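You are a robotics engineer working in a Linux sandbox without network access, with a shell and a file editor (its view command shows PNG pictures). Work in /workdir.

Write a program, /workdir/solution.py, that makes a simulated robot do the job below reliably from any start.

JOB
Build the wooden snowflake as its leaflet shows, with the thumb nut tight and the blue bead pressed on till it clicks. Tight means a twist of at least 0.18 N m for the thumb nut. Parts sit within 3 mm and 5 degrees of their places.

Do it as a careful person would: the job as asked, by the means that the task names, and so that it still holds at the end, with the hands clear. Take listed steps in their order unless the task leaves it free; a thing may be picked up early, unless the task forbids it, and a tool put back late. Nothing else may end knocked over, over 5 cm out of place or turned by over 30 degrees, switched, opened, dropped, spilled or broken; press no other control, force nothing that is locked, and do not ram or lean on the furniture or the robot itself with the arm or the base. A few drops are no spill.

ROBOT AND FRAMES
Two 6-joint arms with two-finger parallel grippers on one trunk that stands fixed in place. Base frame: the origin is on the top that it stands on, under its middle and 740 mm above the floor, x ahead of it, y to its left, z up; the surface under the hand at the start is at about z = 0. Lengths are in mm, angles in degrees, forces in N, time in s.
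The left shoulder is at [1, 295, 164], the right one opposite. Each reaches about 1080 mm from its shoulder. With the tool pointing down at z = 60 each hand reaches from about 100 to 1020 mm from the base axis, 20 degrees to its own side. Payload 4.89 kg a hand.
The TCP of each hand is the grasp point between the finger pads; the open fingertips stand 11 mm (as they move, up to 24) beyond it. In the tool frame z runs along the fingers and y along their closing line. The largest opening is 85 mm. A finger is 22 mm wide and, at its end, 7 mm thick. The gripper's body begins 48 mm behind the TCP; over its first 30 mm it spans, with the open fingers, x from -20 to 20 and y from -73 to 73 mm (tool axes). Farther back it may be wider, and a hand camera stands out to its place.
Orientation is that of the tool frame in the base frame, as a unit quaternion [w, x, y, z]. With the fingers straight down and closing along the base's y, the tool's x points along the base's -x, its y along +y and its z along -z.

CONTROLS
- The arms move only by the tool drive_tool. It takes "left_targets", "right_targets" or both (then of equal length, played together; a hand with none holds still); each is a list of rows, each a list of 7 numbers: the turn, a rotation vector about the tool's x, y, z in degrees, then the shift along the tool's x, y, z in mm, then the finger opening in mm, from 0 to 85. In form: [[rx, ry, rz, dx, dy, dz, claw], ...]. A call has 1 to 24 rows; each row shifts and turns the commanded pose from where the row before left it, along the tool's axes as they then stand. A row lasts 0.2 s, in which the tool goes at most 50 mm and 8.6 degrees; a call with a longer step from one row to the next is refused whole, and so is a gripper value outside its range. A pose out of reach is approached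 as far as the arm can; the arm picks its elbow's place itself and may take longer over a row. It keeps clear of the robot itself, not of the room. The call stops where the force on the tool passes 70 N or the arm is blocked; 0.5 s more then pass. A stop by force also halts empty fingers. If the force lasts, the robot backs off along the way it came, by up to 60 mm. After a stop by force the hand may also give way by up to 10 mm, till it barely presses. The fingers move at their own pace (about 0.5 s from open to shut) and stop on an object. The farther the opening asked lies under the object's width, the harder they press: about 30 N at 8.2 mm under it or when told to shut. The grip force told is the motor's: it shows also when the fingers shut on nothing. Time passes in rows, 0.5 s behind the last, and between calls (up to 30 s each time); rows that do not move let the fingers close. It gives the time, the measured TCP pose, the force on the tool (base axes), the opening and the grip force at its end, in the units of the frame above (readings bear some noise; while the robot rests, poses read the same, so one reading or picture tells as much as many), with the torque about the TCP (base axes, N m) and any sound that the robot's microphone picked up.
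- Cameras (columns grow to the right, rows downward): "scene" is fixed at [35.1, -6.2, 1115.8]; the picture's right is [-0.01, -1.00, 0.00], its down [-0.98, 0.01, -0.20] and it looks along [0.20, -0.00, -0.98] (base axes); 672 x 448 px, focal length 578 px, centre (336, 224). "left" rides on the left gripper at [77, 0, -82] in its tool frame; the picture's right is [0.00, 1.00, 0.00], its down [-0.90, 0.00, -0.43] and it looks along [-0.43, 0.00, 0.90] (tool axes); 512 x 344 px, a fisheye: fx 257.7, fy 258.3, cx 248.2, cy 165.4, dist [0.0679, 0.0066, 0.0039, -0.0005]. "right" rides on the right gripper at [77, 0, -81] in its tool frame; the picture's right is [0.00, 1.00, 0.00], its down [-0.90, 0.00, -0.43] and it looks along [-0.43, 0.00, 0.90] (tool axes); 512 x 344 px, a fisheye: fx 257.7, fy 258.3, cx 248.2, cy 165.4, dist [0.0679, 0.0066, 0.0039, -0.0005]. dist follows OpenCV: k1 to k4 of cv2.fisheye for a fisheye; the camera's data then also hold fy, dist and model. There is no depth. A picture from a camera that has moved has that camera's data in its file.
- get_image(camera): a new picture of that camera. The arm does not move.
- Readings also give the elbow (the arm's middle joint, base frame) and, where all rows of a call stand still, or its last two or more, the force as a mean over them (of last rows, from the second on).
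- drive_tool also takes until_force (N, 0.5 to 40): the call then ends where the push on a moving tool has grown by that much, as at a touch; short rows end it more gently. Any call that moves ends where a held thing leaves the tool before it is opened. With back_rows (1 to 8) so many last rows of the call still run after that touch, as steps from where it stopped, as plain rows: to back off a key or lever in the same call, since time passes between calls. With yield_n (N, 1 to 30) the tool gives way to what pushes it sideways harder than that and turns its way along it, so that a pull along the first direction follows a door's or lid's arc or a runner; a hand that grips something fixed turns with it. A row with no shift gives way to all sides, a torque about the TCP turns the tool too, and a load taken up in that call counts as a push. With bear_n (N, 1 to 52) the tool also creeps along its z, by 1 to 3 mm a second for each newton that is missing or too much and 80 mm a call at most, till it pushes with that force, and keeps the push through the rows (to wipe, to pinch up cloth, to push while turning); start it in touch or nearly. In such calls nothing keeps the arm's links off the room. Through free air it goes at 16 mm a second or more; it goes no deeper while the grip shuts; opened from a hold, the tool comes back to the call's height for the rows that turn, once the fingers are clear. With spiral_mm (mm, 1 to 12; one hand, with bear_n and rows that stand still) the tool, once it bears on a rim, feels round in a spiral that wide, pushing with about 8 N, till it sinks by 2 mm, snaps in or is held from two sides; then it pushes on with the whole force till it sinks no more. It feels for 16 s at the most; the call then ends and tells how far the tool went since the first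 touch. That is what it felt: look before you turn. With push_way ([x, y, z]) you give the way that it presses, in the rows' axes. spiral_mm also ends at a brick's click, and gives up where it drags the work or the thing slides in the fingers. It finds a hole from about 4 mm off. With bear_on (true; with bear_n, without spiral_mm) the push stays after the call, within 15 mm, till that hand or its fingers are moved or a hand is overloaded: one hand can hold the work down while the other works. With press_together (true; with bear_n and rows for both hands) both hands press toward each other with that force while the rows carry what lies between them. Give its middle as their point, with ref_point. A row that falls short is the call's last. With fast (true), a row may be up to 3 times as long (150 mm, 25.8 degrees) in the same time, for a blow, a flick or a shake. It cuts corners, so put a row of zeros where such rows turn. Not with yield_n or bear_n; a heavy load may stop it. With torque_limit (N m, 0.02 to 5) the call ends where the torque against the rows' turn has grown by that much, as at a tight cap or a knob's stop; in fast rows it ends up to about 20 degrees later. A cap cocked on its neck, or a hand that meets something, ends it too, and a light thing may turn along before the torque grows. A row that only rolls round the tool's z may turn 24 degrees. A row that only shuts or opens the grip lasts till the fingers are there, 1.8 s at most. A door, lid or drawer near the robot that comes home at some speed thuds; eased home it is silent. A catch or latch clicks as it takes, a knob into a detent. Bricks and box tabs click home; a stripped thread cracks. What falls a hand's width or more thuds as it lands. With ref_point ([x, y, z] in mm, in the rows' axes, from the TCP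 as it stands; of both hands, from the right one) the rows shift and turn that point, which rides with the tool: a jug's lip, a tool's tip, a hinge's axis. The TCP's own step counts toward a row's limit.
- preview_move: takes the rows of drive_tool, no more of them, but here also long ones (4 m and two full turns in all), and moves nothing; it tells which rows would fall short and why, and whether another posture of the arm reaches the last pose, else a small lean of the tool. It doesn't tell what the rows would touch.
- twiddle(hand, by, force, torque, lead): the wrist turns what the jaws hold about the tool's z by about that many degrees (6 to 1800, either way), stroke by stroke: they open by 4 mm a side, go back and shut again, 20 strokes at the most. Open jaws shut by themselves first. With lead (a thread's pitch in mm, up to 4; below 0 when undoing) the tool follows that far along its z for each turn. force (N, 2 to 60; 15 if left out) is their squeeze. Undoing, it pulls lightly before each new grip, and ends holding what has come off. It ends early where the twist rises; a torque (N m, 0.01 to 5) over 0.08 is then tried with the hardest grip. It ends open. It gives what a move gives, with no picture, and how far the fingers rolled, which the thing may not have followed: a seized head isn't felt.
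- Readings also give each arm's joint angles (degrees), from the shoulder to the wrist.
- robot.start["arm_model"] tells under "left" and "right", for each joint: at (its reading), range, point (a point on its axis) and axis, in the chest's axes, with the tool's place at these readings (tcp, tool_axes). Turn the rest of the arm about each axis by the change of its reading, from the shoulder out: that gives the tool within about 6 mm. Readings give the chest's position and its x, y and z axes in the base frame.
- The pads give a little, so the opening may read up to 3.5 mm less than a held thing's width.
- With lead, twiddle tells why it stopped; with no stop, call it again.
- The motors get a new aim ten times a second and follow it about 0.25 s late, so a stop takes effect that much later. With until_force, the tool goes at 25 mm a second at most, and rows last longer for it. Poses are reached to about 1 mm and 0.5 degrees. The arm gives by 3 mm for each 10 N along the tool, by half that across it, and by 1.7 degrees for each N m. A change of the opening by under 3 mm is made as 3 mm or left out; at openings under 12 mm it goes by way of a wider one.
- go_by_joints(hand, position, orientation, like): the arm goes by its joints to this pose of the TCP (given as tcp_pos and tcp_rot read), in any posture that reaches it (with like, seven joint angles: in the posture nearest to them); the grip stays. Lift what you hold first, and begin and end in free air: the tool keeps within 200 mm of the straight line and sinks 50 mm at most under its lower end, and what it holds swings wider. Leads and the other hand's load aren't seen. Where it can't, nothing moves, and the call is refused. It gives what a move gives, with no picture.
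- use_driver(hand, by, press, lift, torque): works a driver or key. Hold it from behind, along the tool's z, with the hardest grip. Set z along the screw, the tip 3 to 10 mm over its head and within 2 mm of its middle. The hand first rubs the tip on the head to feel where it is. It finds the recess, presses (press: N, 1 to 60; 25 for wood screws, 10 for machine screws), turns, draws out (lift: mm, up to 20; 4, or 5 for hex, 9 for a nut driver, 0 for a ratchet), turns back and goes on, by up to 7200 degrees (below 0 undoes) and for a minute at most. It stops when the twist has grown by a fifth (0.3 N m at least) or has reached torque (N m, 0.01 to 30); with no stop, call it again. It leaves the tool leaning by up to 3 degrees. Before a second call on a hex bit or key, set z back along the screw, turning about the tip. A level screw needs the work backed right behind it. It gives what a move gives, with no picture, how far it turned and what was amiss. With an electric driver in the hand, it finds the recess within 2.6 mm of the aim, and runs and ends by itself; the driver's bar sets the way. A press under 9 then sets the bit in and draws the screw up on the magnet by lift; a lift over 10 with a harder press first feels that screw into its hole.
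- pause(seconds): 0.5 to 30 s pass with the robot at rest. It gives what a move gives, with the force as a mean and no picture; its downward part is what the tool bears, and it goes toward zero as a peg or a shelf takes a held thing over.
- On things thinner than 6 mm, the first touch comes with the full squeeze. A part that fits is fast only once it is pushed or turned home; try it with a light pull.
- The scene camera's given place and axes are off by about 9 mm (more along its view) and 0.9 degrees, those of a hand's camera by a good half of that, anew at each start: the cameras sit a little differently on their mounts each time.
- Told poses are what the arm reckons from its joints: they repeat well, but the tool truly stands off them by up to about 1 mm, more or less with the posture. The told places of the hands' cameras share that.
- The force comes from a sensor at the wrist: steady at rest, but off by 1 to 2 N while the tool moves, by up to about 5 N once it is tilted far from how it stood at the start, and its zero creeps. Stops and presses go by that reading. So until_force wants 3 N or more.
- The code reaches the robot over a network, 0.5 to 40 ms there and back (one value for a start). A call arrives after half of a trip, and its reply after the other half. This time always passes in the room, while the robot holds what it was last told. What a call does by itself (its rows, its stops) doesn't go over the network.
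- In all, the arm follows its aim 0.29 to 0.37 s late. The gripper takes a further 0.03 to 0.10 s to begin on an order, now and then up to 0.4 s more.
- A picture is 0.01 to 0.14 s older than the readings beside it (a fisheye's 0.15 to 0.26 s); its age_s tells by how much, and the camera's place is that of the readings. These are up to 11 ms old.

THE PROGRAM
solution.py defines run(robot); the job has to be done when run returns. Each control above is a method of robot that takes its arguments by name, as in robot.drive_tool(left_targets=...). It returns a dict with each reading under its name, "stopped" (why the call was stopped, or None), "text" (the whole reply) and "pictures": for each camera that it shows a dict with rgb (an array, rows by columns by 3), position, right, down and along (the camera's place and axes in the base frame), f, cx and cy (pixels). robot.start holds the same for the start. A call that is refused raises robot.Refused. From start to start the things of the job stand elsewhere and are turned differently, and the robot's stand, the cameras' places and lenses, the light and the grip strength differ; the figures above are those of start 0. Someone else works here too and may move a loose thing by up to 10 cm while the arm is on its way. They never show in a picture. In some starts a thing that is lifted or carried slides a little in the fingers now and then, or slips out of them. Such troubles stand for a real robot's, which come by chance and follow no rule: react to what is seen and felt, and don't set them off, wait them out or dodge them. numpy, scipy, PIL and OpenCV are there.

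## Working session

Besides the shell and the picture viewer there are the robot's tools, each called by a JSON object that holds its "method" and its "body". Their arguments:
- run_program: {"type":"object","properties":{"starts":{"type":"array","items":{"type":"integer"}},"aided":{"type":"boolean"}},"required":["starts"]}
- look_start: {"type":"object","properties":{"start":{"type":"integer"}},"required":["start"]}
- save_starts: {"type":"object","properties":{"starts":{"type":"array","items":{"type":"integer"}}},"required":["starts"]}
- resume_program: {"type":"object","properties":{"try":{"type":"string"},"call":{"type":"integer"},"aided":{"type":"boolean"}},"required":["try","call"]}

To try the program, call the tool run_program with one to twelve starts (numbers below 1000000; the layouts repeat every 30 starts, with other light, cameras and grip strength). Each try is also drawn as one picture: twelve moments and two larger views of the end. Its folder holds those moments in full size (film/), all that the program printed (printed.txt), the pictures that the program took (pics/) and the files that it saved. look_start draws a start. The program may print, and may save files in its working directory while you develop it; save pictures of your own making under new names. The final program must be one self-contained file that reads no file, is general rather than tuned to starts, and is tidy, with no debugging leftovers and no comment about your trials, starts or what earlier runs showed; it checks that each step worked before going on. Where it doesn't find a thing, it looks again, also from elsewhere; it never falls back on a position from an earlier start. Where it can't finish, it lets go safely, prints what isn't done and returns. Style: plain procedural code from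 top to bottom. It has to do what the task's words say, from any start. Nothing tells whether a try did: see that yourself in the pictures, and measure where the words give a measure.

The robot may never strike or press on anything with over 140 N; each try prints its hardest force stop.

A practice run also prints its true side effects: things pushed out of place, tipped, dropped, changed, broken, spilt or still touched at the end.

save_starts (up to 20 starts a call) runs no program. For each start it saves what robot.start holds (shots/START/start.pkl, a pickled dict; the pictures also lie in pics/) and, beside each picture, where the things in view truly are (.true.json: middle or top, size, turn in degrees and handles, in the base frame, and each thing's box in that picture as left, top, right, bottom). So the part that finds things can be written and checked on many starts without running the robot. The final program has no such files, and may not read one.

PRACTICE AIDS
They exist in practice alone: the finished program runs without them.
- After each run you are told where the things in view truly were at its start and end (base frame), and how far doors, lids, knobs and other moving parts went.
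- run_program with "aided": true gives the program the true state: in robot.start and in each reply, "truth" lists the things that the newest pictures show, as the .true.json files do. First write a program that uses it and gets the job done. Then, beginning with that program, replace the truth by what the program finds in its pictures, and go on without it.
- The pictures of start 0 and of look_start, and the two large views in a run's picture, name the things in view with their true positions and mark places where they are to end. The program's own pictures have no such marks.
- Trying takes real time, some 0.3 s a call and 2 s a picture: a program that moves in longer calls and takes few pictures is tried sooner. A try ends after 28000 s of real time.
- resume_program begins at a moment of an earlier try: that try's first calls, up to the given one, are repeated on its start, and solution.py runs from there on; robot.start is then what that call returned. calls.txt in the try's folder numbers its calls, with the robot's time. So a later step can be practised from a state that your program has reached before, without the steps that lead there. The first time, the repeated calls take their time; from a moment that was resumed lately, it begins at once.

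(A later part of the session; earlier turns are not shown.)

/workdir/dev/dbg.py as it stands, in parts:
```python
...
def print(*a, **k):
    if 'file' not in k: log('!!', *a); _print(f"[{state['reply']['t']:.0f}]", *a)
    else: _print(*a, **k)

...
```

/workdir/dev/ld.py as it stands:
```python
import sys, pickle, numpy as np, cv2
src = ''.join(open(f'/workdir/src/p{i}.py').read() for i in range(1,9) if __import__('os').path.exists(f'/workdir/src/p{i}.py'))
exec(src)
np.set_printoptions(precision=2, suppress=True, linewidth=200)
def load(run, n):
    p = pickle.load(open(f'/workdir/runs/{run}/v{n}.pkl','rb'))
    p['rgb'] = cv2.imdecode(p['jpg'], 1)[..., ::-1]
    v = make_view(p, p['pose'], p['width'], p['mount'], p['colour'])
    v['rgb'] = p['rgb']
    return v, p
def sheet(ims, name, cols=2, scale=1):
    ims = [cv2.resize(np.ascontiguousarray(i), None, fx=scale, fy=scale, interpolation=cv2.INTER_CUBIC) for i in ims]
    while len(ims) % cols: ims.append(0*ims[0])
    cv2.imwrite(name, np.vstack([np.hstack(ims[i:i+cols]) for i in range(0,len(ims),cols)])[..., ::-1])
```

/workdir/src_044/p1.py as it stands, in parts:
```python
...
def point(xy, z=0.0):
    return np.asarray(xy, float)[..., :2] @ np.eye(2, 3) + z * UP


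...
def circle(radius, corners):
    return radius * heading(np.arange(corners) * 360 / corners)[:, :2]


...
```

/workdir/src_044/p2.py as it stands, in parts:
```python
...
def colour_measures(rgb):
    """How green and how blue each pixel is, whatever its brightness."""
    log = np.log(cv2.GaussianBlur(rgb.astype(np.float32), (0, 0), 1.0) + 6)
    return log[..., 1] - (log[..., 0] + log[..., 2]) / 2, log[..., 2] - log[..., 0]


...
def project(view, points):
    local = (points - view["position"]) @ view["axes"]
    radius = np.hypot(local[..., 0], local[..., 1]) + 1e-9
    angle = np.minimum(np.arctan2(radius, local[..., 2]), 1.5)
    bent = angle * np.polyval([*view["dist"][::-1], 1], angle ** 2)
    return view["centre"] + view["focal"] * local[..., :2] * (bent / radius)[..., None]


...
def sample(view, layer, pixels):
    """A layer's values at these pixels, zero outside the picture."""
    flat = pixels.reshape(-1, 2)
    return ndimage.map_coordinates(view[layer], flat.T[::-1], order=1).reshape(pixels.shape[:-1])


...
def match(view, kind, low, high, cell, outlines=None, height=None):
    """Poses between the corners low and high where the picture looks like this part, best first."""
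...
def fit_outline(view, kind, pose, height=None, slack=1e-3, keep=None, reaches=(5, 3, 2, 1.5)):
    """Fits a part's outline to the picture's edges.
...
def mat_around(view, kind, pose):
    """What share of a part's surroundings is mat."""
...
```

{"method": "run_program", "body": {"starts": [71,42,43,44,45,46,47,48,49,50,51,52]}}

```text
start 71: the program ran to its end; ended at 1116 s after 732 calls; force stops 0; side effects: none; picture: runs/044_start71/film.png
truly, at the start (base frame, mm): snowflake hub middle [250.0, -90.0, 25.0], turned -43.0 degrees; long snowflake arm middle [311.0, 62.0, 6.0], turned -152.0 degrees; short snowflake arm middle [376.0, -363.0, 6.0], turned -137.0 degrees; long snowflake arm middle [212.0, 212.0, 6.0], turned 14.0 degrees; short snowflake arm middle [259.0, -535.0, 6.0], turned -28.0 degrees; long snowflake arm middle [177.0, 322.0, 6.0], turned 165.0 degrees; short snowflake arm middle [436.0, -489.0, 6.0], turned 163.0 degrees; long snowflake arm middle [455.0, 93.0, 6.0], turned 144.0 degrees; short snowflake arm middle [245.0, -292.0, 6.0], turned -165.0 degrees; long snowflake arm middle [429.0, -60.0, 6.0], turned 171.0 degrees; short snowflake arm middle [433.0, -592.0, 6.0], turned 62.0 degrees; long snowflake arm middle [438.0, 187.0, 6.0], turned -9.0 degrees; short snowflake arm middle [592.0, -390.0, 6.0], turned 67.0 degrees; long snowflake arm middle [505.0, 266.0, 6.0], turned 11.0 degrees; short snowflake arm middle [297.0, -228.0, 6.0], turned -12.0 degrees; long snowflake arm middle [633.0, 351.0, 6.0], turned 162.0 degrees
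truly, at the end (base frame, mm): snowflake hub middle [251.0, -91.0, 25.0], turned -47.0 degrees; long snowflake arm middle [185.0, -22.0, 6.0], turned 134.0 degrees; short snowflake arm middle [217.0, -165.0, 6.0], turned -113.0 degrees; long snowflake arm middle [315.0, -159.0, 6.0], turned -46.0 degrees; short snowflake arm middle [325.0, -124.0, 6.0], turned -23.0 degrees; long snowflake arm middle [182.0, -155.0, 6.0], turned -136.0 degrees; short snowflake arm middle [279.0, -167.0, 6.0], turned -68.0 degrees; long snowflake arm middle [253.0, 3.0, 6.0], turned 90.0 degrees; short snowflake arm middle [221.0, -14.0, 6.0], turned 111.0 degrees; long snowflake arm middle [157.0, -87.0, 6.0], turned 178.0 degrees; short snowflake arm middle [176.0, -57.0, 6.0], turned 156.0 degrees; long snowflake arm middle [344.0, -93.0, 6.0], turned -1.0 degrees; short snowflake arm middle [327.0, -61.0, 6.0], turned 22.0 degrees; long snowflake arm middle [318.0, -26.0, 6.0], turned 44.0 degrees; short snowflake arm middle [173.0, -120.0, 6.0], turned -158.0 degrees; long snowflake arm middle [248.0, -184.0, 6.0], turned -91.0 degrees
[175] fit_arm: the fingers missed the long part
[230] fit_arm: the long part is not where it was
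[620] fit_arm: the part slipped out
[715] fit_arm: the short part slipped out
[1110] The snowflake is built.

start 42: the program ran to its end; ended at 1095 s after 693 calls; force stops 0; side effects: none; picture: runs/044_start42/film.png
truly, at the start (base frame, mm): snowflake hub middle [249.0, -87.0, 25.0], turned -89.0 degrees; long snowflake arm middle [307.0, 93.0, 6.0], turned -64.0 degrees; short snowflake arm middle [481.0, -382.0, 6.0], turned -2.0 degrees; long snowflake arm middle [279.0, 197.0, 6.0], turned -1.0 degrees; short snowflake arm middle [355.0, -544.0, 6.0], turned 63.0 degrees; long snowflake arm middle [109.0, 208.0, 6.0], turned -43.0 degrees; short snowflake arm middle [136.0, -261.0, 6.0], turned -45.0 degrees; long snowflake arm middle [131.0, 4.0, 6.0], turned 108.0 degrees; short snowflake arm middle [347.0, -246.0, 6.0], turned 132.0 degrees; long snowflake arm middle [462.0, 24.0, 6.0], turned 100.0 degrees; short snowflake arm middle [678.0, -392.0, 6.0], turned -103.0 degrees; long snowflake arm middle [583.0, 197.0, 6.0], turned -34.0 degrees; short snowflake arm middle [525.0, -543.0, 6.0], turned 93.0 degrees; long snowflake arm middle [414.0, 167.0, 6.0], turned -116.0 degrees; short snowflake arm middle [152.0, -522.0, 6.0], turned 158.0 degrees; long snowflake arm middle [403.0, 324.0, 6.0], turned 44.0 degrees
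truly, at the end (base frame, mm): snowflake hub middle [255.0, -51.0, 25.0], turned -93.0 degrees; long snowflake arm middle [191.0, 18.0, 6.0], turned 133.0 degrees; short snowflake arm middle [220.0, -125.0, 6.0], turned -114.0 degrees; long snowflake arm middle [348.0, -55.0, 6.0], turned -2.0 degrees; short snowflake arm middle [181.0, -17.0, 6.0], turned 156.0 degrees; long snowflake arm middle [318.0, -120.0, 6.0], turned -46.0 degrees; short snowflake arm middle [328.0, -86.0, 6.0], turned -23.0 degrees; long snowflake arm middle [160.0, -47.0, 6.0], turned 178.0 degrees; short snowflake arm middle [177.0, -79.0, 6.0], turned -159.0 degrees; long snowflake arm middle [259.0, 43.0, 6.0], turned 88.0 degrees; short snowflake arm middle [283.0, -128.0, 6.0], turned -69.0 degrees; long snowflake arm middle [251.0, -145.0, 6.0], turned -92.0 degrees; short snowflake arm middle [289.0, 23.0, 6.0], turned 67.0 degrees; long snowflake arm middle [186.0, -115.0, 6.0], turned -137.0 degrees; short snowflake arm middle [331.0, -23.0, 6.0], turned 22.0 degrees; long snowflake arm middle [324.0, 12.0, 6.0], turned 43.0 degrees
[1090] The snowflake is built.

start 43: the program ran to its end; ended at 1297 s after 854 calls; force stops 0; side effects: none; picture: runs/044_start43/film.png
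truly, at the start (base frame, mm): snowflake hub middle [463.0, -185.0, 25.0], turned -6.0 degrees; long snowflake arm middle [89.0, -148.0, 6.0], turned -71.0 degrees; short snowflake arm middle [336.0, -300.0, 6.0], turned 2.0 degrees; long snowflake arm middle [418.0, -70.0, 6.0], turned -175.0 degrees; short snowflake arm middle [192.0, -302.0, 6.0], turned -180.0 degrees; long snowflake arm middle [246.0, 158.0, 6.0], turned 8.0 degrees; short snowflake arm middle [613.0, -506.0, 6.0], turned 156.0 degrees; long snowflake arm middle [187.0, 238.0, 6.0], turned -9.0 degrees; short snowflake arm middle [399.0, -612.0, 6.0], turned -166.0 degrees; long snowflake arm middle [395.0, 196.0, 6.0], turned -77.0 degrees; short snowflake arm middle [425.0, -398.0, 6.0], turned 164.0 degrees; long snowflake arm middle [359.0, 40.0, 6.0], turned -124.0 degrees; short snowflake arm middle [283.0, -648.0, 6.0], turned 13.0 degrees; long snowflake arm middle [503.0, 123.0, 6.0], turned -152.0 degrees; short snowflake arm middle [193.0, -528.0, 6.0], turned 110.0 degrees; long snowflake arm middle [503.0, 258.0, 6.0], turned -89.0 degrees
truly, at the end (base frame, mm): snowflake hub middle [377.0, -128.0, 25.0], turned -9.0 degrees; long snowflake arm middle [322.0, -53.0, 6.0], turned 127.0 degrees; short snowflake arm middle [335.0, -198.0, 6.0], turned -120.0 degrees; long snowflake arm middle [392.0, -34.0, 6.0], turned 82.0 degrees; short snowflake arm middle [420.0, -58.0, 6.0], turned 60.0 degrees; long snowflake arm middle [454.0, -72.0, 6.0], turned 37.0 degrees; short snowflake arm middle [357.0, -48.0, 6.0], turned 105.0 degrees; long snowflake arm middle [470.0, -142.0, 6.0], turned -8.0 degrees; short snowflake arm middle [397.0, -207.0, 6.0], turned -75.0 degrees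; long snowflake arm middle [301.0, -184.0, 6.0], turned -143.0 degrees; short snowflake arm middle [306.0, -86.0, 6.0], turned 150.0 degrees; long snowflake arm middle [363.0, -221.0, 6.0], turned -98.0 degrees; short snowflake arm middle [457.0, -108.0, 6.0], turned 15.0 degrees; long snowflake arm middle [284.0, -115.0, 6.0], turned 173.0 degrees; short snowflake arm middle [447.0, -170.0, 6.0], turned -30.0 degrees; long snowflake arm middle [433.0, -204.0, 6.0], turned -53.0 degrees
[97] fit_arm: the long part slipped out
[175] fit_arm: the hub part slipped out
[256] fit_arm: the arm did not drop into its pocket
[299] fit_arm: the long part slipped out
[805] fit_arm: the short part slipped out
[1291] The snowflake is built.

start 44: the program ran to its end; ended at 1081 s after 548 calls; force stops 0; side effects: none; picture: runs/044_start44/film.png
truly, at the start (base frame, mm): snowflake hub middle [362.0, 24.0, 25.0], turned -91.0 degrees; long snowflake arm middle [523.0, 446.0, 6.0], turned 165.0 degrees; short snowflake arm middle [217.0, -186.0, 6.0], turned -14.0 degrees; long snowflake arm middle [180.0, 14.0, 6.0], turned -176.0 degrees; short snowflake arm middle [384.0, -249.0, 6.0], turned 0.0 degrees; long snowflake arm middle [99.0, 270.0, 6.0], turned 146.0 degrees; short snowflake arm middle [492.0, -302.0, 6.0], turned 90.0 degrees; long snowflake arm middle [297.0, 383.0, 6.0], turned 170.0 degrees; short snowflake arm middle [367.0, -326.0, 6.0], turned 171.0 degrees; long snowflake arm middle [560.0, 319.0, 6.0], turned -178.0 degrees; short snowflake arm middle [360.0, -433.0, 6.0], turned 78.0 degrees; long snowflake arm middle [479.0, 47.0, 6.0], turned -86.0 degrees; short snowflake arm middle [626.0, -439.0, 6.0], turned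 86.0 degrees; long snowflake arm middle [358.0, 196.0, 6.0], turned 139.0 degrees; short snowflake arm middle [140.0, -70.0, 6.0], turned -10.0 degrees; long snowflake arm middle [477.0, 217.0, 6.0], turned 81.0 degrees
truly, at the end (base frame, mm): snowflake hub middle [362.0, 24.0, 25.0], turned -91.0 degrees; long snowflake arm middle [523.0, 446.0, 6.0], turned 165.0 degrees; short snowflake arm middle [217.0, -186.0, 6.0], turned -14.0 degrees; long snowflake arm middle [225.0, 185.0, 6.0], turned 68.0 degrees; short snowflake arm middle [384.0, -249.0, 6.0], turned 0.0 degrees; long snowflake arm middle [99.0, 270.0, 6.0], turned 146.0 degrees; short snowflake arm middle [492.0, -302.0, 6.0], turned 90.0 degrees; long snowflake arm middle [297.0, 383.0, 6.0], turned 170.0 degrees; short snowflake arm middle [367.0, -326.0, 6.0], turned 171.0 degrees; long snowflake arm middle [560.0, 319.0, 6.0], turned -178.0 degrees; short snowflake arm middle [360.0, -433.0, 6.0], turned 78.0 degrees; long snowflake arm middle [345.0, 261.0, 13.0], turned 111.0 degrees; short snowflake arm middle [626.0, -439.0, 6.0], turned 86.0 degrees; long snowflake arm middle [377.0, 273.0, 6.0], turned 142.0 degrees; short snowflake arm middle [140.0, -70.0, 6.0], turned -10.0 degrees; long snowflake arm middle [364.0, 118.0, 6.0], turned 89.0 degrees
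[137] fit_arm: the fingers missed the long part
[193] fit_arm: the long part is not where it was
[250] fit_arm: the short part slipped out
[394] fit_arm: not found: long
[488] fit_arm: not found: long
[590] fit_arm: not found: long
[690] fit_arm: not found: long
[803] fit_arm: not found: long
[915] fit_arm: not found: long
[1021] fit_arm: not found: long
[1076] Stopping, because fit_arm does not succeed. Not done: long arms, short arms, cover, thumb nut, bead, last check.

start 45: the program ran to its end; ended at 1212 s after 777 calls; force stops 0; side effects: none; picture: runs/044_start45/film.png
truly, at the start (base frame, mm): snowflake hub middle [362.0, 53.0, 25.0], turned 4.0 degrees; long snowflake arm middle [109.0, 3.0, 6.0], turned 92.0 degrees; short snowflake arm middle [330.0, -354.0, 6.0], turned 17.0 degrees; long snowflake arm middle [253.0, 148.0, 6.0], turned -91.0 degrees; short snowflake arm middle [230.0, -20.0, 6.0], turned -177.0 degrees; long snowflake arm middle [256.0, 278.0, 6.0], turned -1.0 degrees; short snowflake arm middle [179.0, -142.0, 6.0], turned 166.0 degrees; long snowflake arm middle [283.0, 444.0, 6.0], turned -32.0 degrees; short snowflake arm middle [482.0, -148.0, 6.0], turned -180.0 degrees; long snowflake arm middle [464.0, 178.0, 6.0], turned 179.0 degrees; short snowflake arm middle [401.0, -96.0, 6.0], turned 77.0 degrees; long snowflake arm middle [452.0, 282.0, 6.0], turned 24.0 degrees; short snowflake arm middle [539.0, -422.0, 6.0], turned 166.0 degrees; long snowflake arm middle [437.0, 361.0, 6.0], turned 0.0 degrees; short snowflake arm middle [98.0, -213.0, 6.0], turned 2.0 degrees; long snowflake arm middle [519.0, 448.0, 6.0], turned -148.0 degrees
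truly, at the end (base frame, mm): snowflake hub middle [362.0, 52.0, 25.0], turned 0.0 degrees; long snowflake arm middle [429.0, -14.0, 6.0], turned -44.0 degrees; short snowflake arm middle [330.0, 127.0, 6.0], turned 114.0 degrees; long snowflake arm middle [297.0, -15.0, 6.0], turned -133.0 degrees; short snowflake arm middle [286.0, 83.0, 6.0], turned 160.0 degrees; long snowflake arm middle [295.0, 118.0, 6.0], turned 136.0 degrees; short snowflake arm middle [286.0, 20.0, 6.0], turned -156.0 degrees; long snowflake arm middle [267.0, 52.0, 6.0], turned -179.0 degrees; short snowflake arm middle [393.0, 128.0, 6.0], turned 69.0 degrees; long snowflake arm middle [362.0, 146.0, 6.0], turned 91.0 degrees; short snowflake arm middle [438.0, 84.0, 6.0], turned 25.0 degrees; long snowflake arm middle [429.0, 119.0, 6.0], turned 46.0 degrees; short snowflake arm middle [394.0, -23.0, 6.0], turned -65.0 degrees; long snowflake arm middle [455.0, 53.0, 6.0], turned 1.0 degrees; short snowflake arm middle [332.0, -23.0, 6.0], turned -110.0 degrees; long snowflake arm middle [363.0, -41.0, 6.0], turned -89.0 degrees
[116] fit_arm: the fingers missed the long part
[338] fit_arm: the part slipped out
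[372] fit_arm: the part slipped out
[1207] The snowflake is built.

start 46: the program ran to its end; ended at 1149 s after 769 calls; force stops 0; side effects: none; picture: runs/044_start46/film.png
truly, at the start (base frame, mm): snowflake hub middle [343.0, -27.0, 25.0], turned -150.0 degrees; long snowflake arm middle [129.0, 94.0, 6.0], turned -137.0 degrees; short snowflake arm middle [190.0, -21.0, 6.0], turned 66.0 degrees; long snowflake arm middle [278.0, 156.0, 6.0], turned -83.0 degrees; short snowflake arm middle [484.0, -14.0, 6.0], turned 93.0 degrees; long snowflake arm middle [219.0, 293.0, 6.0], turned -156.0 degrees; short snowflake arm middle [370.0, -251.0, 6.0], turned -165.0 degrees; long snowflake arm middle [214.0, 433.0, 6.0], turned -170.0 degrees; short snowflake arm middle [477.0, -126.0, 6.0], turned -112.0 degrees; long snowflake arm middle [374.0, 162.0, 6.0], turned 134.0 degrees; short snowflake arm middle [121.0, -107.0, 6.0], turned -117.0 degrees; long snowflake arm middle [608.0, 374.0, 6.0], turned -112.0 degrees; short snowflake arm middle [314.0, -379.0, 6.0], turned 54.0 degrees; long snowflake arm middle [474.0, 187.0, 6.0], turned -78.0 degrees; short snowflake arm middle [518.0, -458.0, 6.0], turned 135.0 degrees; long snowflake arm middle [517.0, 379.0, 6.0], turned -97.0 degrees
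truly, at the end (base frame, mm): snowflake hub middle [348.0, -28.0, 25.0], turned -154.0 degrees; long snowflake arm middle [305.0, 57.0, 6.0], turned 117.0 degrees; short snowflake arm middle [429.0, -21.0, 6.0], turned 6.0 degrees; long snowflake arm middle [264.0, -70.0, 6.0], turned -153.0 degrees; short snowflake arm middle [342.0, 55.0, 6.0], turned 96.0 degrees; long snowflake arm middle [377.0, 62.0, 6.0], turned 72.0 degrees; short snowflake arm middle [294.0, -90.0, 6.0], turned -130.0 degrees; long snowflake arm middle [431.0, 14.0, 6.0], turned 26.0 degrees; short snowflake arm middle [353.0, -109.0, 6.0], turned -85.0 degrees; long snowflake arm middle [258.0, 3.0, 6.0], turned 162.0 degrees; short snowflake arm middle [409.0, -81.0, 6.0], turned -39.0 degrees; long snowflake arm middle [318.0, -117.0, 6.0], turned -108.0 degrees; short snowflake arm middle [266.0, -34.0, 6.0], turned -175.0 degrees; long snowflake arm middle [437.0, -57.0, 6.0], turned -17.0 degrees; short snowflake arm middle [401.0, 35.0, 6.0], turned 51.0 degrees; long snowflake arm middle [390.0, -111.0, 6.0], turned -62.0 degrees
[281] fit_arm: the arm did not drop into its pocket
[504] fit_arm: the arm has shifted in the fingers
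[622] fit_arm: the arm has shifted in the fingers
[700] fit_arm: the part slipped out
[720] fit_arm: the part slipped out
[1144] The snowflake is built.

start 47: the program ran to its end; ended at 1169 s after 770 calls; force stops 0; side effects: none; picture: runs/044_start47/film.png
truly, at the start (base frame, mm): snowflake hub middle [374.0, -259.0, 25.0], turned 89.0 degrees; long snowflake arm middle [363.0, -14.0, 6.0], turned -159.0 degrees; short snowflake arm middle [196.0, -301.0, 6.0], turned -4.0 degrees; long snowflake arm middle [389.0, 81.0, 6.0], turned 4.0 degrees; short snowflake arm middle [226.0, -400.0, 6.0], turned 106.0 degrees; long snowflake arm middle [209.0, 150.0, 6.0], turned 29.0 degrees; short snowflake arm middle [322.0, -595.0, 6.0], turned 20.0 degrees; long snowflake arm middle [161.0, 245.0, 6.0], turned -17.0 degrees; short snowflake arm middle [290.0, -493.0, 6.0], turned 95.0 degrees; long snowflake arm middle [248.0, -109.0, 6.0], turned 94.0 degrees; short snowflake arm middle [579.0, -484.0, 6.0], turned -78.0 degrees; long snowflake arm middle [462.0, -53.0, 6.0], turned -89.0 degrees; short snowflake arm middle [282.0, -227.0, 6.0], turned -89.0 degrees; long snowflake arm middle [557.0, 79.0, 6.0], turned 17.0 degrees; short snowflake arm middle [522.0, -476.0, 6.0], turned -102.0 degrees; long snowflake arm middle [654.0, 171.0, 6.0], turned -162.0 degrees
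truly, at the end (base frame, mm): snowflake hub middle [253.0, -75.0, 25.0], turned 85.0 degrees; long snowflake arm middle [192.0, -1.0, 6.0], turned 130.0 degrees; short snowflake arm middle [229.0, 4.0, 6.0], turned 107.0 degrees; long snowflake arm middle [347.0, -83.0, 6.0], turned -4.0 degrees; short snowflake arm middle [331.0, -50.0, 6.0], turned 19.0 degrees; long snowflake arm middle [325.0, -14.0, 6.0], turned 41.0 degrees; short snowflake arm middle [175.0, -100.0, 6.0], turned -162.0 degrees; long snowflake arm middle [181.0, -135.0, 6.0], turned -140.0 degrees; short snowflake arm middle [180.0, -37.0, 6.0], turned 153.0 degrees; long snowflake arm middle [261.0, 19.0, 6.0], turned 86.0 degrees; short snowflake arm middle [326.0, -112.0, 6.0], turned -26.0 degrees; long snowflake arm middle [245.0, -168.0, 6.0], turned -95.0 degrees; short snowflake arm middle [278.0, -153.0, 6.0], turned -71.0 degrees; long snowflake arm middle [313.0, -147.0, 6.0], turned -49.0 degrees; short snowflake arm middle [215.0, -148.0, 6.0], turned -117.0 degrees; long snowflake arm middle [158.0, -66.0, 6.0], turned 175.0 degrees
[822] thread_on: the cover does not go over the stud
[1164] The snowflake is built.

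start 48: the program ran to its end; ended at 1320 s after 841 calls; force stops 0; side effects: none; picture: runs/044_start48/film.png
truly, at the start (base frame, mm): snowflake hub middle [258.0, -16.0, 25.0], turned 84.0 degrees; long snowflake arm middle [479.0, 156.0, 6.0], turned -121.0 degrees; short snowflake arm middle [291.0, -134.0, 6.0], turned -15.0 degrees; long snowflake arm middle [332.0, 255.0, 6.0], turned 4.0 degrees; short snowflake arm middle [452.0, 56.0, 6.0], turned -160.0 degrees; long snowflake arm middle [209.0, 149.0, 6.0], turned -68.0 degrees; short snowflake arm middle [529.0, -415.0, 6.0], turned -141.0 degrees; long snowflake arm middle [207.0, 367.0, 6.0], turned -178.0 degrees; short snowflake arm middle [415.0, -368.0, 6.0], turned 31.0 degrees; long snowflake arm middle [363.0, 359.0, 6.0], turned 48.0 degrees; short snowflake arm middle [478.0, -43.0, 6.0], turned -162.0 degrees; long snowflake arm middle [331.0, 150.0, 6.0], turned -9.0 degrees; short snowflake arm middle [653.0, -205.0, 6.0], turned -60.0 degrees; long snowflake arm middle [614.0, 364.0, 6.0], turned -175.0 degrees; short snowflake arm middle [212.0, -394.0, 6.0], turned -56.0 degrees; long snowflake arm middle [511.0, 462.0, 6.0], turned -121.0 degrees
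truly, at the end (base frame, mm): snowflake hub middle [262.0, -19.0, 25.0], turned 78.0 degrees; long snowflake arm middle [243.0, -112.0, 6.0], turned -101.0 degrees; short snowflake arm middle [342.0, -3.0, 6.0], turned 13.0 degrees; long snowflake arm middle [184.0, -71.0, 6.0], turned -146.0 degrees; short snowflake arm middle [182.0, -34.0, 6.0], turned -168.0 degrees; long snowflake arm middle [169.0, 0.0, 6.0], turned 169.0 degrees; short snowflake arm middle [278.0, -99.0, 6.0], turned -78.0 degrees; long snowflake arm middle [281.0, 74.0, 6.0], turned 80.0 degrees; short snowflake arm middle [307.0, 49.0, 6.0], turned 58.0 degrees; long snowflake arm middle [354.0, -37.0, 6.0], turned -10.0 degrees; short snowflake arm middle [194.0, 27.0, 6.0], turned 146.0 degrees; long snowflake arm middle [340.0, 33.0, 6.0], turned 35.0 degrees; short snowflake arm middle [329.0, -64.0, 6.0], turned -33.0 degrees; long snowflake arm middle [210.0, 60.0, 6.0], turned 124.0 degrees; short snowflake arm middle [246.0, 61.0, 6.0], turned 102.0 degrees; long snowflake arm middle [314.0, -97.0, 6.0], turned -55.0 degrees
[519] fit_arm: the arm did not drop into its pocket
[659] fit_arm: no room for this grip on the short part
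[1225] thread_on: the hub is not where it was
[1315] The snowflake is built.

start 49: the program ran to its end; ended at 1103 s after 691 calls; force stops 0; side effects: none; picture: runs/044_start49/film.png
truly, at the start (base frame, mm): snowflake hub middle [372.0, -85.0, 25.0], turned -87.0 degrees; long snowflake arm middle [216.0, 120.0, 6.0], turned -168.0 degrees; short snowflake arm middle [312.0, -220.0, 6.0], turned -27.0 degrees; long snowflake arm middle [407.0, 71.0, 6.0], turned -1.0 degrees; short snowflake arm middle [314.0, -339.0, 6.0], turned 72.0 degrees; long snowflake arm middle [576.0, 332.0, 6.0], turned -56.0 degrees; short snowflake arm middle [387.0, -431.0, 6.0], turned -174.0 degrees; long snowflake arm middle [215.0, 184.0, 6.0], turned 0.0 degrees; short snowflake arm middle [227.0, -406.0, 6.0], turned 114.0 degrees; long snowflake arm middle [425.0, 195.0, 6.0], turned -27.0 degrees; short snowflake arm middle [168.0, -234.0, 6.0], turned 128.0 degrees; long snowflake arm middle [261.0, 3.0, 6.0], turned 84.0 degrees; short snowflake arm middle [128.0, -95.0, 6.0], turned -38.0 degrees; long snowflake arm middle [102.0, 209.0, 6.0], turned 81.0 degrees; short snowflake arm middle [618.0, -381.0, 6.0], turned -167.0 degrees; long snowflake arm middle [211.0, 312.0, 6.0], turned 176.0 degrees
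truly, at the end (base frame, mm): snowflake hub middle [374.0, -84.0, 25.0], turned -90.0 degrees; long snowflake arm middle [280.0, -85.0, 6.0], turned -178.0 degrees; short snowflake arm middle [449.0, -115.0, 6.0], turned -21.0 degrees; long snowflake arm middle [307.0, -18.0, 6.0], turned 136.0 degrees; short snowflake arm middle [342.0, -9.0, 6.0], turned 114.0 degrees; long snowflake arm middle [440.0, -151.0, 6.0], turned -44.0 degrees; short snowflake arm middle [298.0, -117.0, 6.0], turned -156.0 degrees; long snowflake arm middle [440.0, -18.0, 6.0], turned 46.0 degrees; short snowflake arm middle [405.0, -9.0, 6.0], turned 69.0 degrees; long snowflake arm middle [467.0, -84.0, 6.0], turned 1.0 degrees; short snowflake arm middle [449.0, -53.0, 6.0], turned 24.0 degrees; long snowflake arm middle [373.0, 9.0, 6.0], turned 91.0 degrees; short snowflake arm middle [405.0, -160.0, 6.0], turned -66.0 degrees; long snowflake arm middle [374.0, -178.0, 6.0], turned -89.0 degrees; short snowflake arm middle [343.0, -161.0, 6.0], turned -111.0 degrees; long snowflake arm middle [307.0, -152.0, 6.0], turned -134.0 degrees
[184] fit_arm: the fingers missed the short part
[190] fit_arm: the short part is not where it was
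[745] thread_on: the cover has shifted in the fingers
[1098] The snowflake is built.

start 50: the program ran to its end; ended at 1156 s after 762 calls; force stops 0; side effects: none; picture: runs/044_start50/film.png
truly, at the start (base frame, mm): snowflake hub middle [435.0, 122.0, 25.0], turned 148.0 degrees; long snowflake arm middle [476.0, 372.0, 6.0], turned -163.0 degrees; short snowflake arm middle [232.0, 25.0, 6.0], turned -79.0 degrees; long snowflake arm middle [181.0, 245.0, 6.0], turned -173.0 degrees; short snowflake arm middle [160.0, -75.0, 6.0], turned 11.0 degrees; long snowflake arm middle [235.0, 439.0, 6.0], turned -4.0 degrees; short snowflake arm middle [340.0, -109.0, 6.0], turned -162.0 degrees; long snowflake arm middle [275.0, 505.0, 6.0], turned 11.0 degrees; short snowflake arm middle [421.0, -367.0, 6.0], turned -83.0 degrees; long snowflake arm middle [362.0, 304.0, 6.0], turned -94.0 degrees; short snowflake arm middle [463.0, -41.0, 6.0], turned 36.0 degrees; long snowflake arm middle [221.0, 139.0, 6.0], turned -26.0 degrees; short snowflake arm middle [387.0, -210.0, 6.0], turned -106.0 degrees; long snowflake arm middle [187.0, 345.0, 6.0], turned 166.0 degrees; short snowflake arm middle [257.0, -432.0, 6.0], turned -27.0 degrees; long snowflake arm middle [536.0, 470.0, 6.0], turned -33.0 degrees
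truly, at the end (base frame, mm): snowflake hub middle [378.0, 150.0, 25.0], turned 144.0 degrees; long snowflake arm middle [285.0, 136.0, 6.0], turned -172.0 degrees; short snowflake arm middle [358.0, 71.0, 6.0], turned -104.0 degrees; long snowflake arm middle [322.0, 74.0, 6.0], turned -126.0 degrees; short snowflake arm middle [458.0, 131.0, 6.0], turned -12.0 degrees; long snowflake arm middle [433.0, 227.0, 6.0], turned 55.0 degrees; short snowflake arm middle [297.0, 169.0, 6.0], turned 166.0 degrees; long snowflake arm middle [470.0, 166.0, 6.0], turned 10.0 degrees; short snowflake arm middle [448.0, 194.0, 6.0], turned 34.0 degrees; long snowflake arm middle [363.0, 242.0, 6.0], turned 100.0 degrees; short snowflake arm middle [334.0, 219.0, 6.0], turned 122.0 degrees; long snowflake arm middle [392.0, 57.0, 6.0], turned -81.0 degrees; short snowflake arm middle [420.0, 81.0, 6.0], turned -57.0 degrees; long snowflake arm middle [301.0, 205.0, 6.0], turned 144.0 degrees; short snowflake arm middle [396.0, 230.0, 6.0], turned 79.0 degrees; long snowflake arm middle [454.0, 95.0, 6.0], turned -35.0 degrees
[104] fit_arm: the fingers met something beside the long part
[259] fit_arm: the long part slipped out
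[383] fit_arm: the part slipped out
[768] thread_on: the cover has shifted in the fingers
[1151] The snowflake is built.

start 51: the program ran to its end; ended at 328 s after 243 calls; force stops 0; side effects: none; picture: runs/044_start51/film.png
truly, at the start (base frame, mm): snowflake hub middle [310.0, 121.0, 25.0], turned 82.0 degrees; long snowflake arm middle [564.0, 336.0, 6.0], turned 85.0 degrees; short snowflake arm middle [391.0, -361.0, 6.0], turned 37.0 degrees; long snowflake arm middle [121.0, 146.0, 6.0], turned 136.0 degrees; short snowflake arm middle [137.0, 35.0, 6.0], turned -76.0 degrees; long snowflake arm middle [455.0, 365.0, 6.0], turned -17.0 degrees; short snowflake arm middle [320.0, -285.0, 6.0], turned 85.0 degrees; long snowflake arm middle [249.0, 449.0, 6.0], turned -3.0 degrees; short snowflake arm middle [236.0, -23.0, 6.0], turned -7.0 degrees; long snowflake arm middle [437.0, 123.0, 6.0], turned 75.0 degrees; short snowflake arm middle [437.0, -18.0, 6.0], turned 140.0 degrees; long snowflake arm middle [377.0, 262.0, 6.0], turned -159.0 degrees; short snowflake arm middle [374.0, -520.0, 6.0], turned 144.0 degrees; long snowflake arm middle [205.0, 300.0, 6.0], turned 153.0 degrees; short snowflake arm middle [243.0, -135.0, 6.0], turned -174.0 degrees; long snowflake arm middle [408.0, 438.0, 6.0], turned -178.0 degrees
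truly, at the end (base frame, mm): snowflake hub middle [310.0, 121.0, 25.0], turned 82.0 degrees; long snowflake arm middle [564.0, 336.0, 6.0], turned 85.0 degrees; short snowflake arm middle [391.0, -361.0, 6.0], turned 37.0 degrees; long snowflake arm middle [121.0, 146.0, 6.0], turned 136.0 degrees; short snowflake arm middle [137.0, 35.0, 6.0], turned -76.0 degrees; long snowflake arm middle [455.0, 365.0, 6.0], turned -17.0 degrees; short snowflake arm middle [320.0, -285.0, 6.0], turned 85.0 degrees; long snowflake arm middle [249.0, 449.0, 6.0], turned -3.0 degrees; short snowflake arm middle [236.0, -23.0, 6.0], turned -7.0 degrees; long snowflake arm middle [437.0, 123.0, 6.0], turned 75.0 degrees; short snowflake arm middle [437.0, -18.0, 6.0], turned 140.0 degrees; long snowflake arm middle [377.0, 262.0, 6.0], turned -159.0 degrees; short snowflake arm middle [374.0, -520.0, 6.0], turned 144.0 degrees; long snowflake arm middle [205.0, 300.0, 6.0], turned 153.0 degrees; short snowflake arm middle [243.0, -135.0, 6.0], turned -174.0 degrees; long snowflake arm middle [408.0, 438.0, 6.0], turned -178.0 degrees
[39] calibrate: the hub was not where it had been
[61] calibrate: the hub was not where it had been
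[84] calibrate: the hub was not where it had been
[105] calibrate: the hub was not where it had been
[128] calibrate: the hub was not where it had been
[150] calibrate: the hub was not where it had been
[206] calibrate: the hub was not where it had been
[230] calibrate: the hub was not where it had been
[252] calibrate: the hub was not where it had been
[275] calibrate: the hub was not where it had been
[298] calibrate: the hub was not where it had been
[322] calibrate: the hub was not where it had been
[322] Stopping, because calibrate does not succeed. Not done: long arms, short arms, cover, thumb nut, bead, last check.

start 52: the program ran to its end; ended at 1080 s after 707 calls; force stops 0; side effects: none; picture: runs/044_start52/film.png
truly, at the start (base frame, mm): snowflake hub middle [349.0, -66.0, 25.0], turned -145.0 degrees; long snowflake arm middle [502.0, 74.0, 6.0], turned 97.0 degrees; short snowflake arm middle [270.0, -199.0, 6.0], turned 31.0 degrees; long snowflake arm middle [227.0, 106.0, 6.0], turned -150.0 degrees; short snowflake arm middle [625.0, -382.0, 6.0], turned -125.0 degrees; long snowflake arm middle [396.0, 280.0, 6.0], turned 21.0 degrees; short snowflake arm middle [175.0, -425.0, 6.0], turned 110.0 degrees; long snowflake arm middle [322.0, 425.0, 6.0], turned -2.0 degrees; short snowflake arm middle [99.0, -256.0, 6.0], turned 30.0 degrees; long snowflake arm middle [387.0, 152.0, 6.0], turned 175.0 degrees; short snowflake arm middle [174.0, -27.0, 6.0], turned 63.0 degrees; long snowflake arm middle [582.0, 309.0, 6.0], turned -170.0 degrees; short snowflake arm middle [89.0, -89.0, 6.0], turned -106.0 degrees; long snowflake arm middle [443.0, 362.0, 6.0], turned -1.0 degrees; short snowflake arm middle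 [299.0, -360.0, 6.0], turned -176.0 degrees; long snowflake arm middle [108.0, 248.0, 6.0], turned 48.0 degrees
truly, at the end (base frame, mm): snowflake hub middle [351.0, -65.0, 25.0], turned -150.0 degrees; long snowflake arm middle [302.0, 16.0, 6.0], turned 122.0 degrees; short snowflake arm middle [416.0, -113.0, 6.0], turned -35.0 degrees; long snowflake arm middle [270.0, -113.0, 6.0], turned -148.0 degrees; short snowflake arm middle [431.0, -53.0, 6.0], turned 10.0 degrees; long snowflake arm middle [441.0, -88.0, 6.0], turned -13.0 degrees; short snowflake arm middle [269.0, -77.0, 6.0], turned -171.0 degrees; long snowflake arm middle [398.0, -146.0, 6.0], turned -59.0 degrees; short snowflake arm middle [285.0, -16.0, 6.0], turned 144.0 degrees; long snowflake arm middle [259.0, -42.0, 6.0], turned 167.0 degrees; short snowflake arm middle [338.0, 17.0, 6.0], turned 100.0 degrees; long snowflake arm middle [328.0, -157.0, 6.0], turned -103.0 degrees; short snowflake arm middle [400.0, 2.0, 6.0], turned 55.0 degrees; long snowflake arm middle [432.0, -18.0, 6.0], turned 30.0 degrees; short snowflake arm middle [302.0, -131.0, 6.0], turned -125.0 degrees; long snowflake arm middle [374.0, 27.0, 6.0], turned 77.0 degrees
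[597] fit_arm: no short part can be reached
[1075] The snowflake is built.
```

```bash
cd /workdir && cat dev/sh.py dev/sh2.py dev/t30.py; head -40 runs/044_start51/log.txt | cut -c1-170; python dev/sh.py 044_start51 1 2 3 4 5 6 7 8 9
```

```text
exec(open('/workdir/dev/ld.py').read())
run=sys.argv[1]; ns=list(map(int,sys.argv[2:]))
ims=[]
for n in ns:
    im=load(run,n)[0]['rgb'].copy(); cv2.putText(im,str(n),(4,16),0,0.5,(255,0,0),1); ims.append(im)
sheet(ims,'/workdir/pics/a.png',3 if len(ns)>4 else 2,1 if len(ns)>4 else 1.4)
exec(open('/workdir/dev/ld.py').read())
# usage: run:n:x:y ...
ims=[]
for a in sys.argv[1:]:
    run,n,x,y=a.split(':'); v,p=load(run,int(n))
    c=project(v,np.array([float(x),float(y),12.])).round().astype(int)
    im=cv2.copyMakeBorder(v['rgb'].copy(),120,120,120,120,0)
    im=im[c[1]+30:c[1]+210,c[0]+20:c[0]+220].copy(); im=cv2.resize(im,(200,180))
    im=cv2.resize(im,None,fx=2.5,fy=2.5,interpolation=cv2.INTER_CUBIC)
    cv2.putText(im,a,(4,16),0,0.5,(255,0,0),1); ims.append(im)
sheet(ims,'/workdir/pics/a.png',3 if len(ims)>4 else 2,1)
exec(open('/workdir/dev/ld.py').read())
import zlib,glob
def st(run,t):
    f=min(glob.glob(f'/workdir/runs/{run}/s*.pkz'),key=lambda f:abs(float(f.split('/')[-1][1:-4])-t)); state.update(pickle.loads(zlib.decompress(open(f,'rb').read())))
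if __name__=='__main__':
  st('025_start8',657); allowed=lambda *a: True
  t=things('short')[0]
  for lee,c in ((8,0),(16,0),(16,7),(32,7)):
    state.update(leeway=lee,caution=c)
    print(lee,c,[(h[0],g['along'],g['twist'],g['lean'],g['tilt'],g['open']) for _,h,g in best_grips(t,HANDS,grip_choices('short',False))][:12])
[0] obs 1 left [482.  43. 344.] seen ll list ll
[0] obs 2 right [ 293. -422.  378.] seen sssssscnb list bcllnssssss
[7] obs 3 left [309. 190. 343.] seen lllllssn list bclllllnssssss
[11] obs 4 left [209. -54. 361.] seen llssss list bclllllllnsssssss
[19] obs 5 left [386. 354. 358.] seen hlllls list bchlllllllsssssss
[39] !! calibrate: the hub was not where it had been
[42] obs 11 left [382.   4. 322.] seen hllssss list bchlllllllssssss
[61] !! calibrate: the hub was not where it had been
[64] obs 17 left [377.  29. 380.] seen hllllllss list bchllllllllssssss
[84] !! calibrate: the hub was not where it had been
[86] obs 23 left [465.  46. 258.] seen hlsss list bchllllllllssssss
[105] !! calibrate: the hub was not where it had been
[109] obs 29 left [228.   7. 323.] seen hllls list bchllllllllssssss
[128] !! calibrate: the hub was not where it had been
[132] obs 35 left [523. 113. 336.] seen hlllssssn list bchllllllllnsssssss
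[150] !! calibrate: the hub was not where it had been
[154] obs 41 left [140. -29. 221.] seen ll list bcllllllllssssss
[157] obs 42 left [ 235. -148.  279.] seen ssss list bcllllllllsssssss
[166] obs 43 right [ 288. -223.  303.] seen sssscb list bcllllllllssssssss
[170] obs 44 right [ 309. -131.  344.] seen ssssscn list bcllllllllnssssssss
[175] obs 45 right [420. 122. 383.] seen lllllsn list bcllllllllnssssssss
[180] obs 46 right [224.  13. 244.] seen hlllsn list bchllllllllnssssssss
[206] !! calibrate: the hub was not where it had been
[210] obs 52 left [243. 114. 370.] seen hllllllls list bchllllllllssssssss
[230] !! calibrate: the hub was not where it had been
[233] obs 58 left [546.  83. 310.] seen hllllsssssn list bchllllllllnsssssss
[252] !! calibrate: the hub was not where it had been
[255] obs 64 left [252.  -4. 358.] seen hllllsss list bchllllllllnssssssss
[275] !! calibrate: the hub was not where it had been
[278] obs 70 left [393.  -6. 328.] seen hlllssss list chllllllllnssssssss
[298] !! calibrate: the hub was not where it had been
[302] obs 76 left [182. -33. 301.] seen hllllsss list chllllllllnssssssss
[322] !! calibrate: the hub was not where it had been
[322] !! Stopping, because calibrate does not succeed. Not done: long arms, short arms, cover, thumb nut, bead, last check.
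```

View /workdir/pics/a.png

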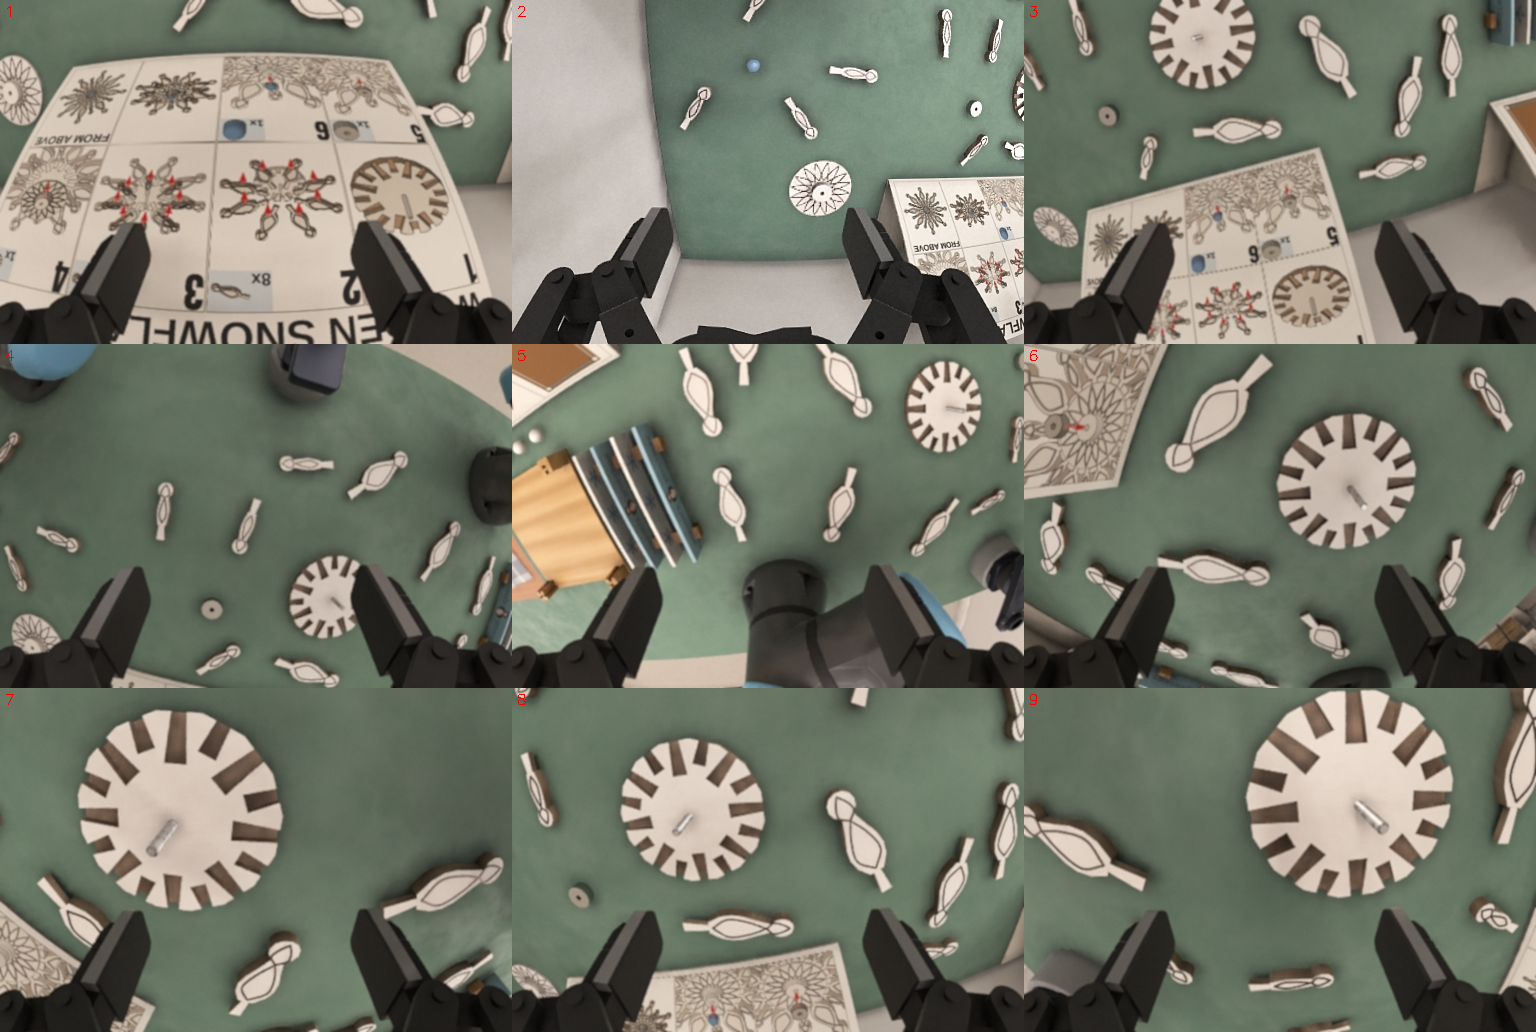

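```bash
cd /workdir && cat > dev/t45.py <<'EOF'
__name__='x'; exec(open('/workdir/dev/t30.py').read())
ims=[]
for n in (1,5,6,7,8,9,10,12,13,14,15,16):
    v,p=load('044_start51',n)
    h=np.array([310,121,82.])
    ms=match(v,'hub',h-100,h+100,2.0)
    g,b=colour_measures(v['rgb'])
    px=project(v,point(circle(80,24)+h[:2],0)); v['g']=g; v['b']=b
    ok=sample(v,'clear',px)>0.9
    s=''
    if len(ms):
        d=np.linalg.norm(point(ms[0])-v['position']); reach=np.clip(900/d,2.2,5)
        s=(ms[0],round(mat_around(v,'hub',ms[0]),2),fit_outline(v,'hub',ms[0],slack=3,reaches=(reach,reach,2.5,2,1.5))[1:])
    print(n,np.array(p['colour']),np.percentile(sample(v,'g',px)[ok],[10,50,90]) if ok.any() else '',np.percentile(sample(v,'b',px)[ok],[10,50,90]) if ok.any() else '',s)
    im=v['rgb'].copy(); im[v['mat']>0.5]=(im[v['mat']>0.5]*[0.3,1.3,0.3]).clip(0,255).astype(np.uint8); ims.append(im)
sheet(ims[:6],'pics/a.png',3)
EOF
python dev/t45.py
```

```text
1 [ 0.14 -0.04]   
5 [ 0.14 -0.04] [-0.    0.14  0.15] [-0.29 -0.04 -0.03] (array([318., 107.,  35.]), np.float32(0.85), (np.float64(1.0), np.float64(0.9920212765957447)))
6 [ 0.14 -0.04] [0.07 0.13 0.13] [-0.09 -0.05 -0.04] (array([306., 117.,  35.]), np.float32(0.95), (np.float64(1.0), np.float64(1.0)))
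7 [ 0.14 -0.04] [0.01 0.13 0.14] [-0.13 -0.04 -0.03] 
8 [ 0.14 -0.04] [0.1  0.14 0.15] [-0.07 -0.04 -0.04] 
9 [ 0.14 -0.04] [0.01 0.13 0.14] [-0.15 -0.05 -0.04] 
10 [ 0.14 -0.04] [0.13 0.13 0.14] [-0.05 -0.04 -0.03] 
12 [ 0.14 -0.04] [0.03 0.14 0.14] [-0.11 -0.04 -0.03] (array([314., 115.,  35.]), np.float32(0.98), (np.float64(1.0), np.float64(1.0)))
13 [ 0.14 -0.04] [-0.    0.13  0.14] [-0.13 -0.05 -0.04] 
14 [ 0.14 -0.04] [0.06 0.14 0.15] [-0.1  -0.04 -0.03] 
15 [ 0.14 -0.04] [-0.    0.13  0.14] [-0.14 -0.05 -0.04] 
16 [ 0.14 -0.04] [0.12 0.13 0.13] [-0.05 -0.04 -0.03] 
```

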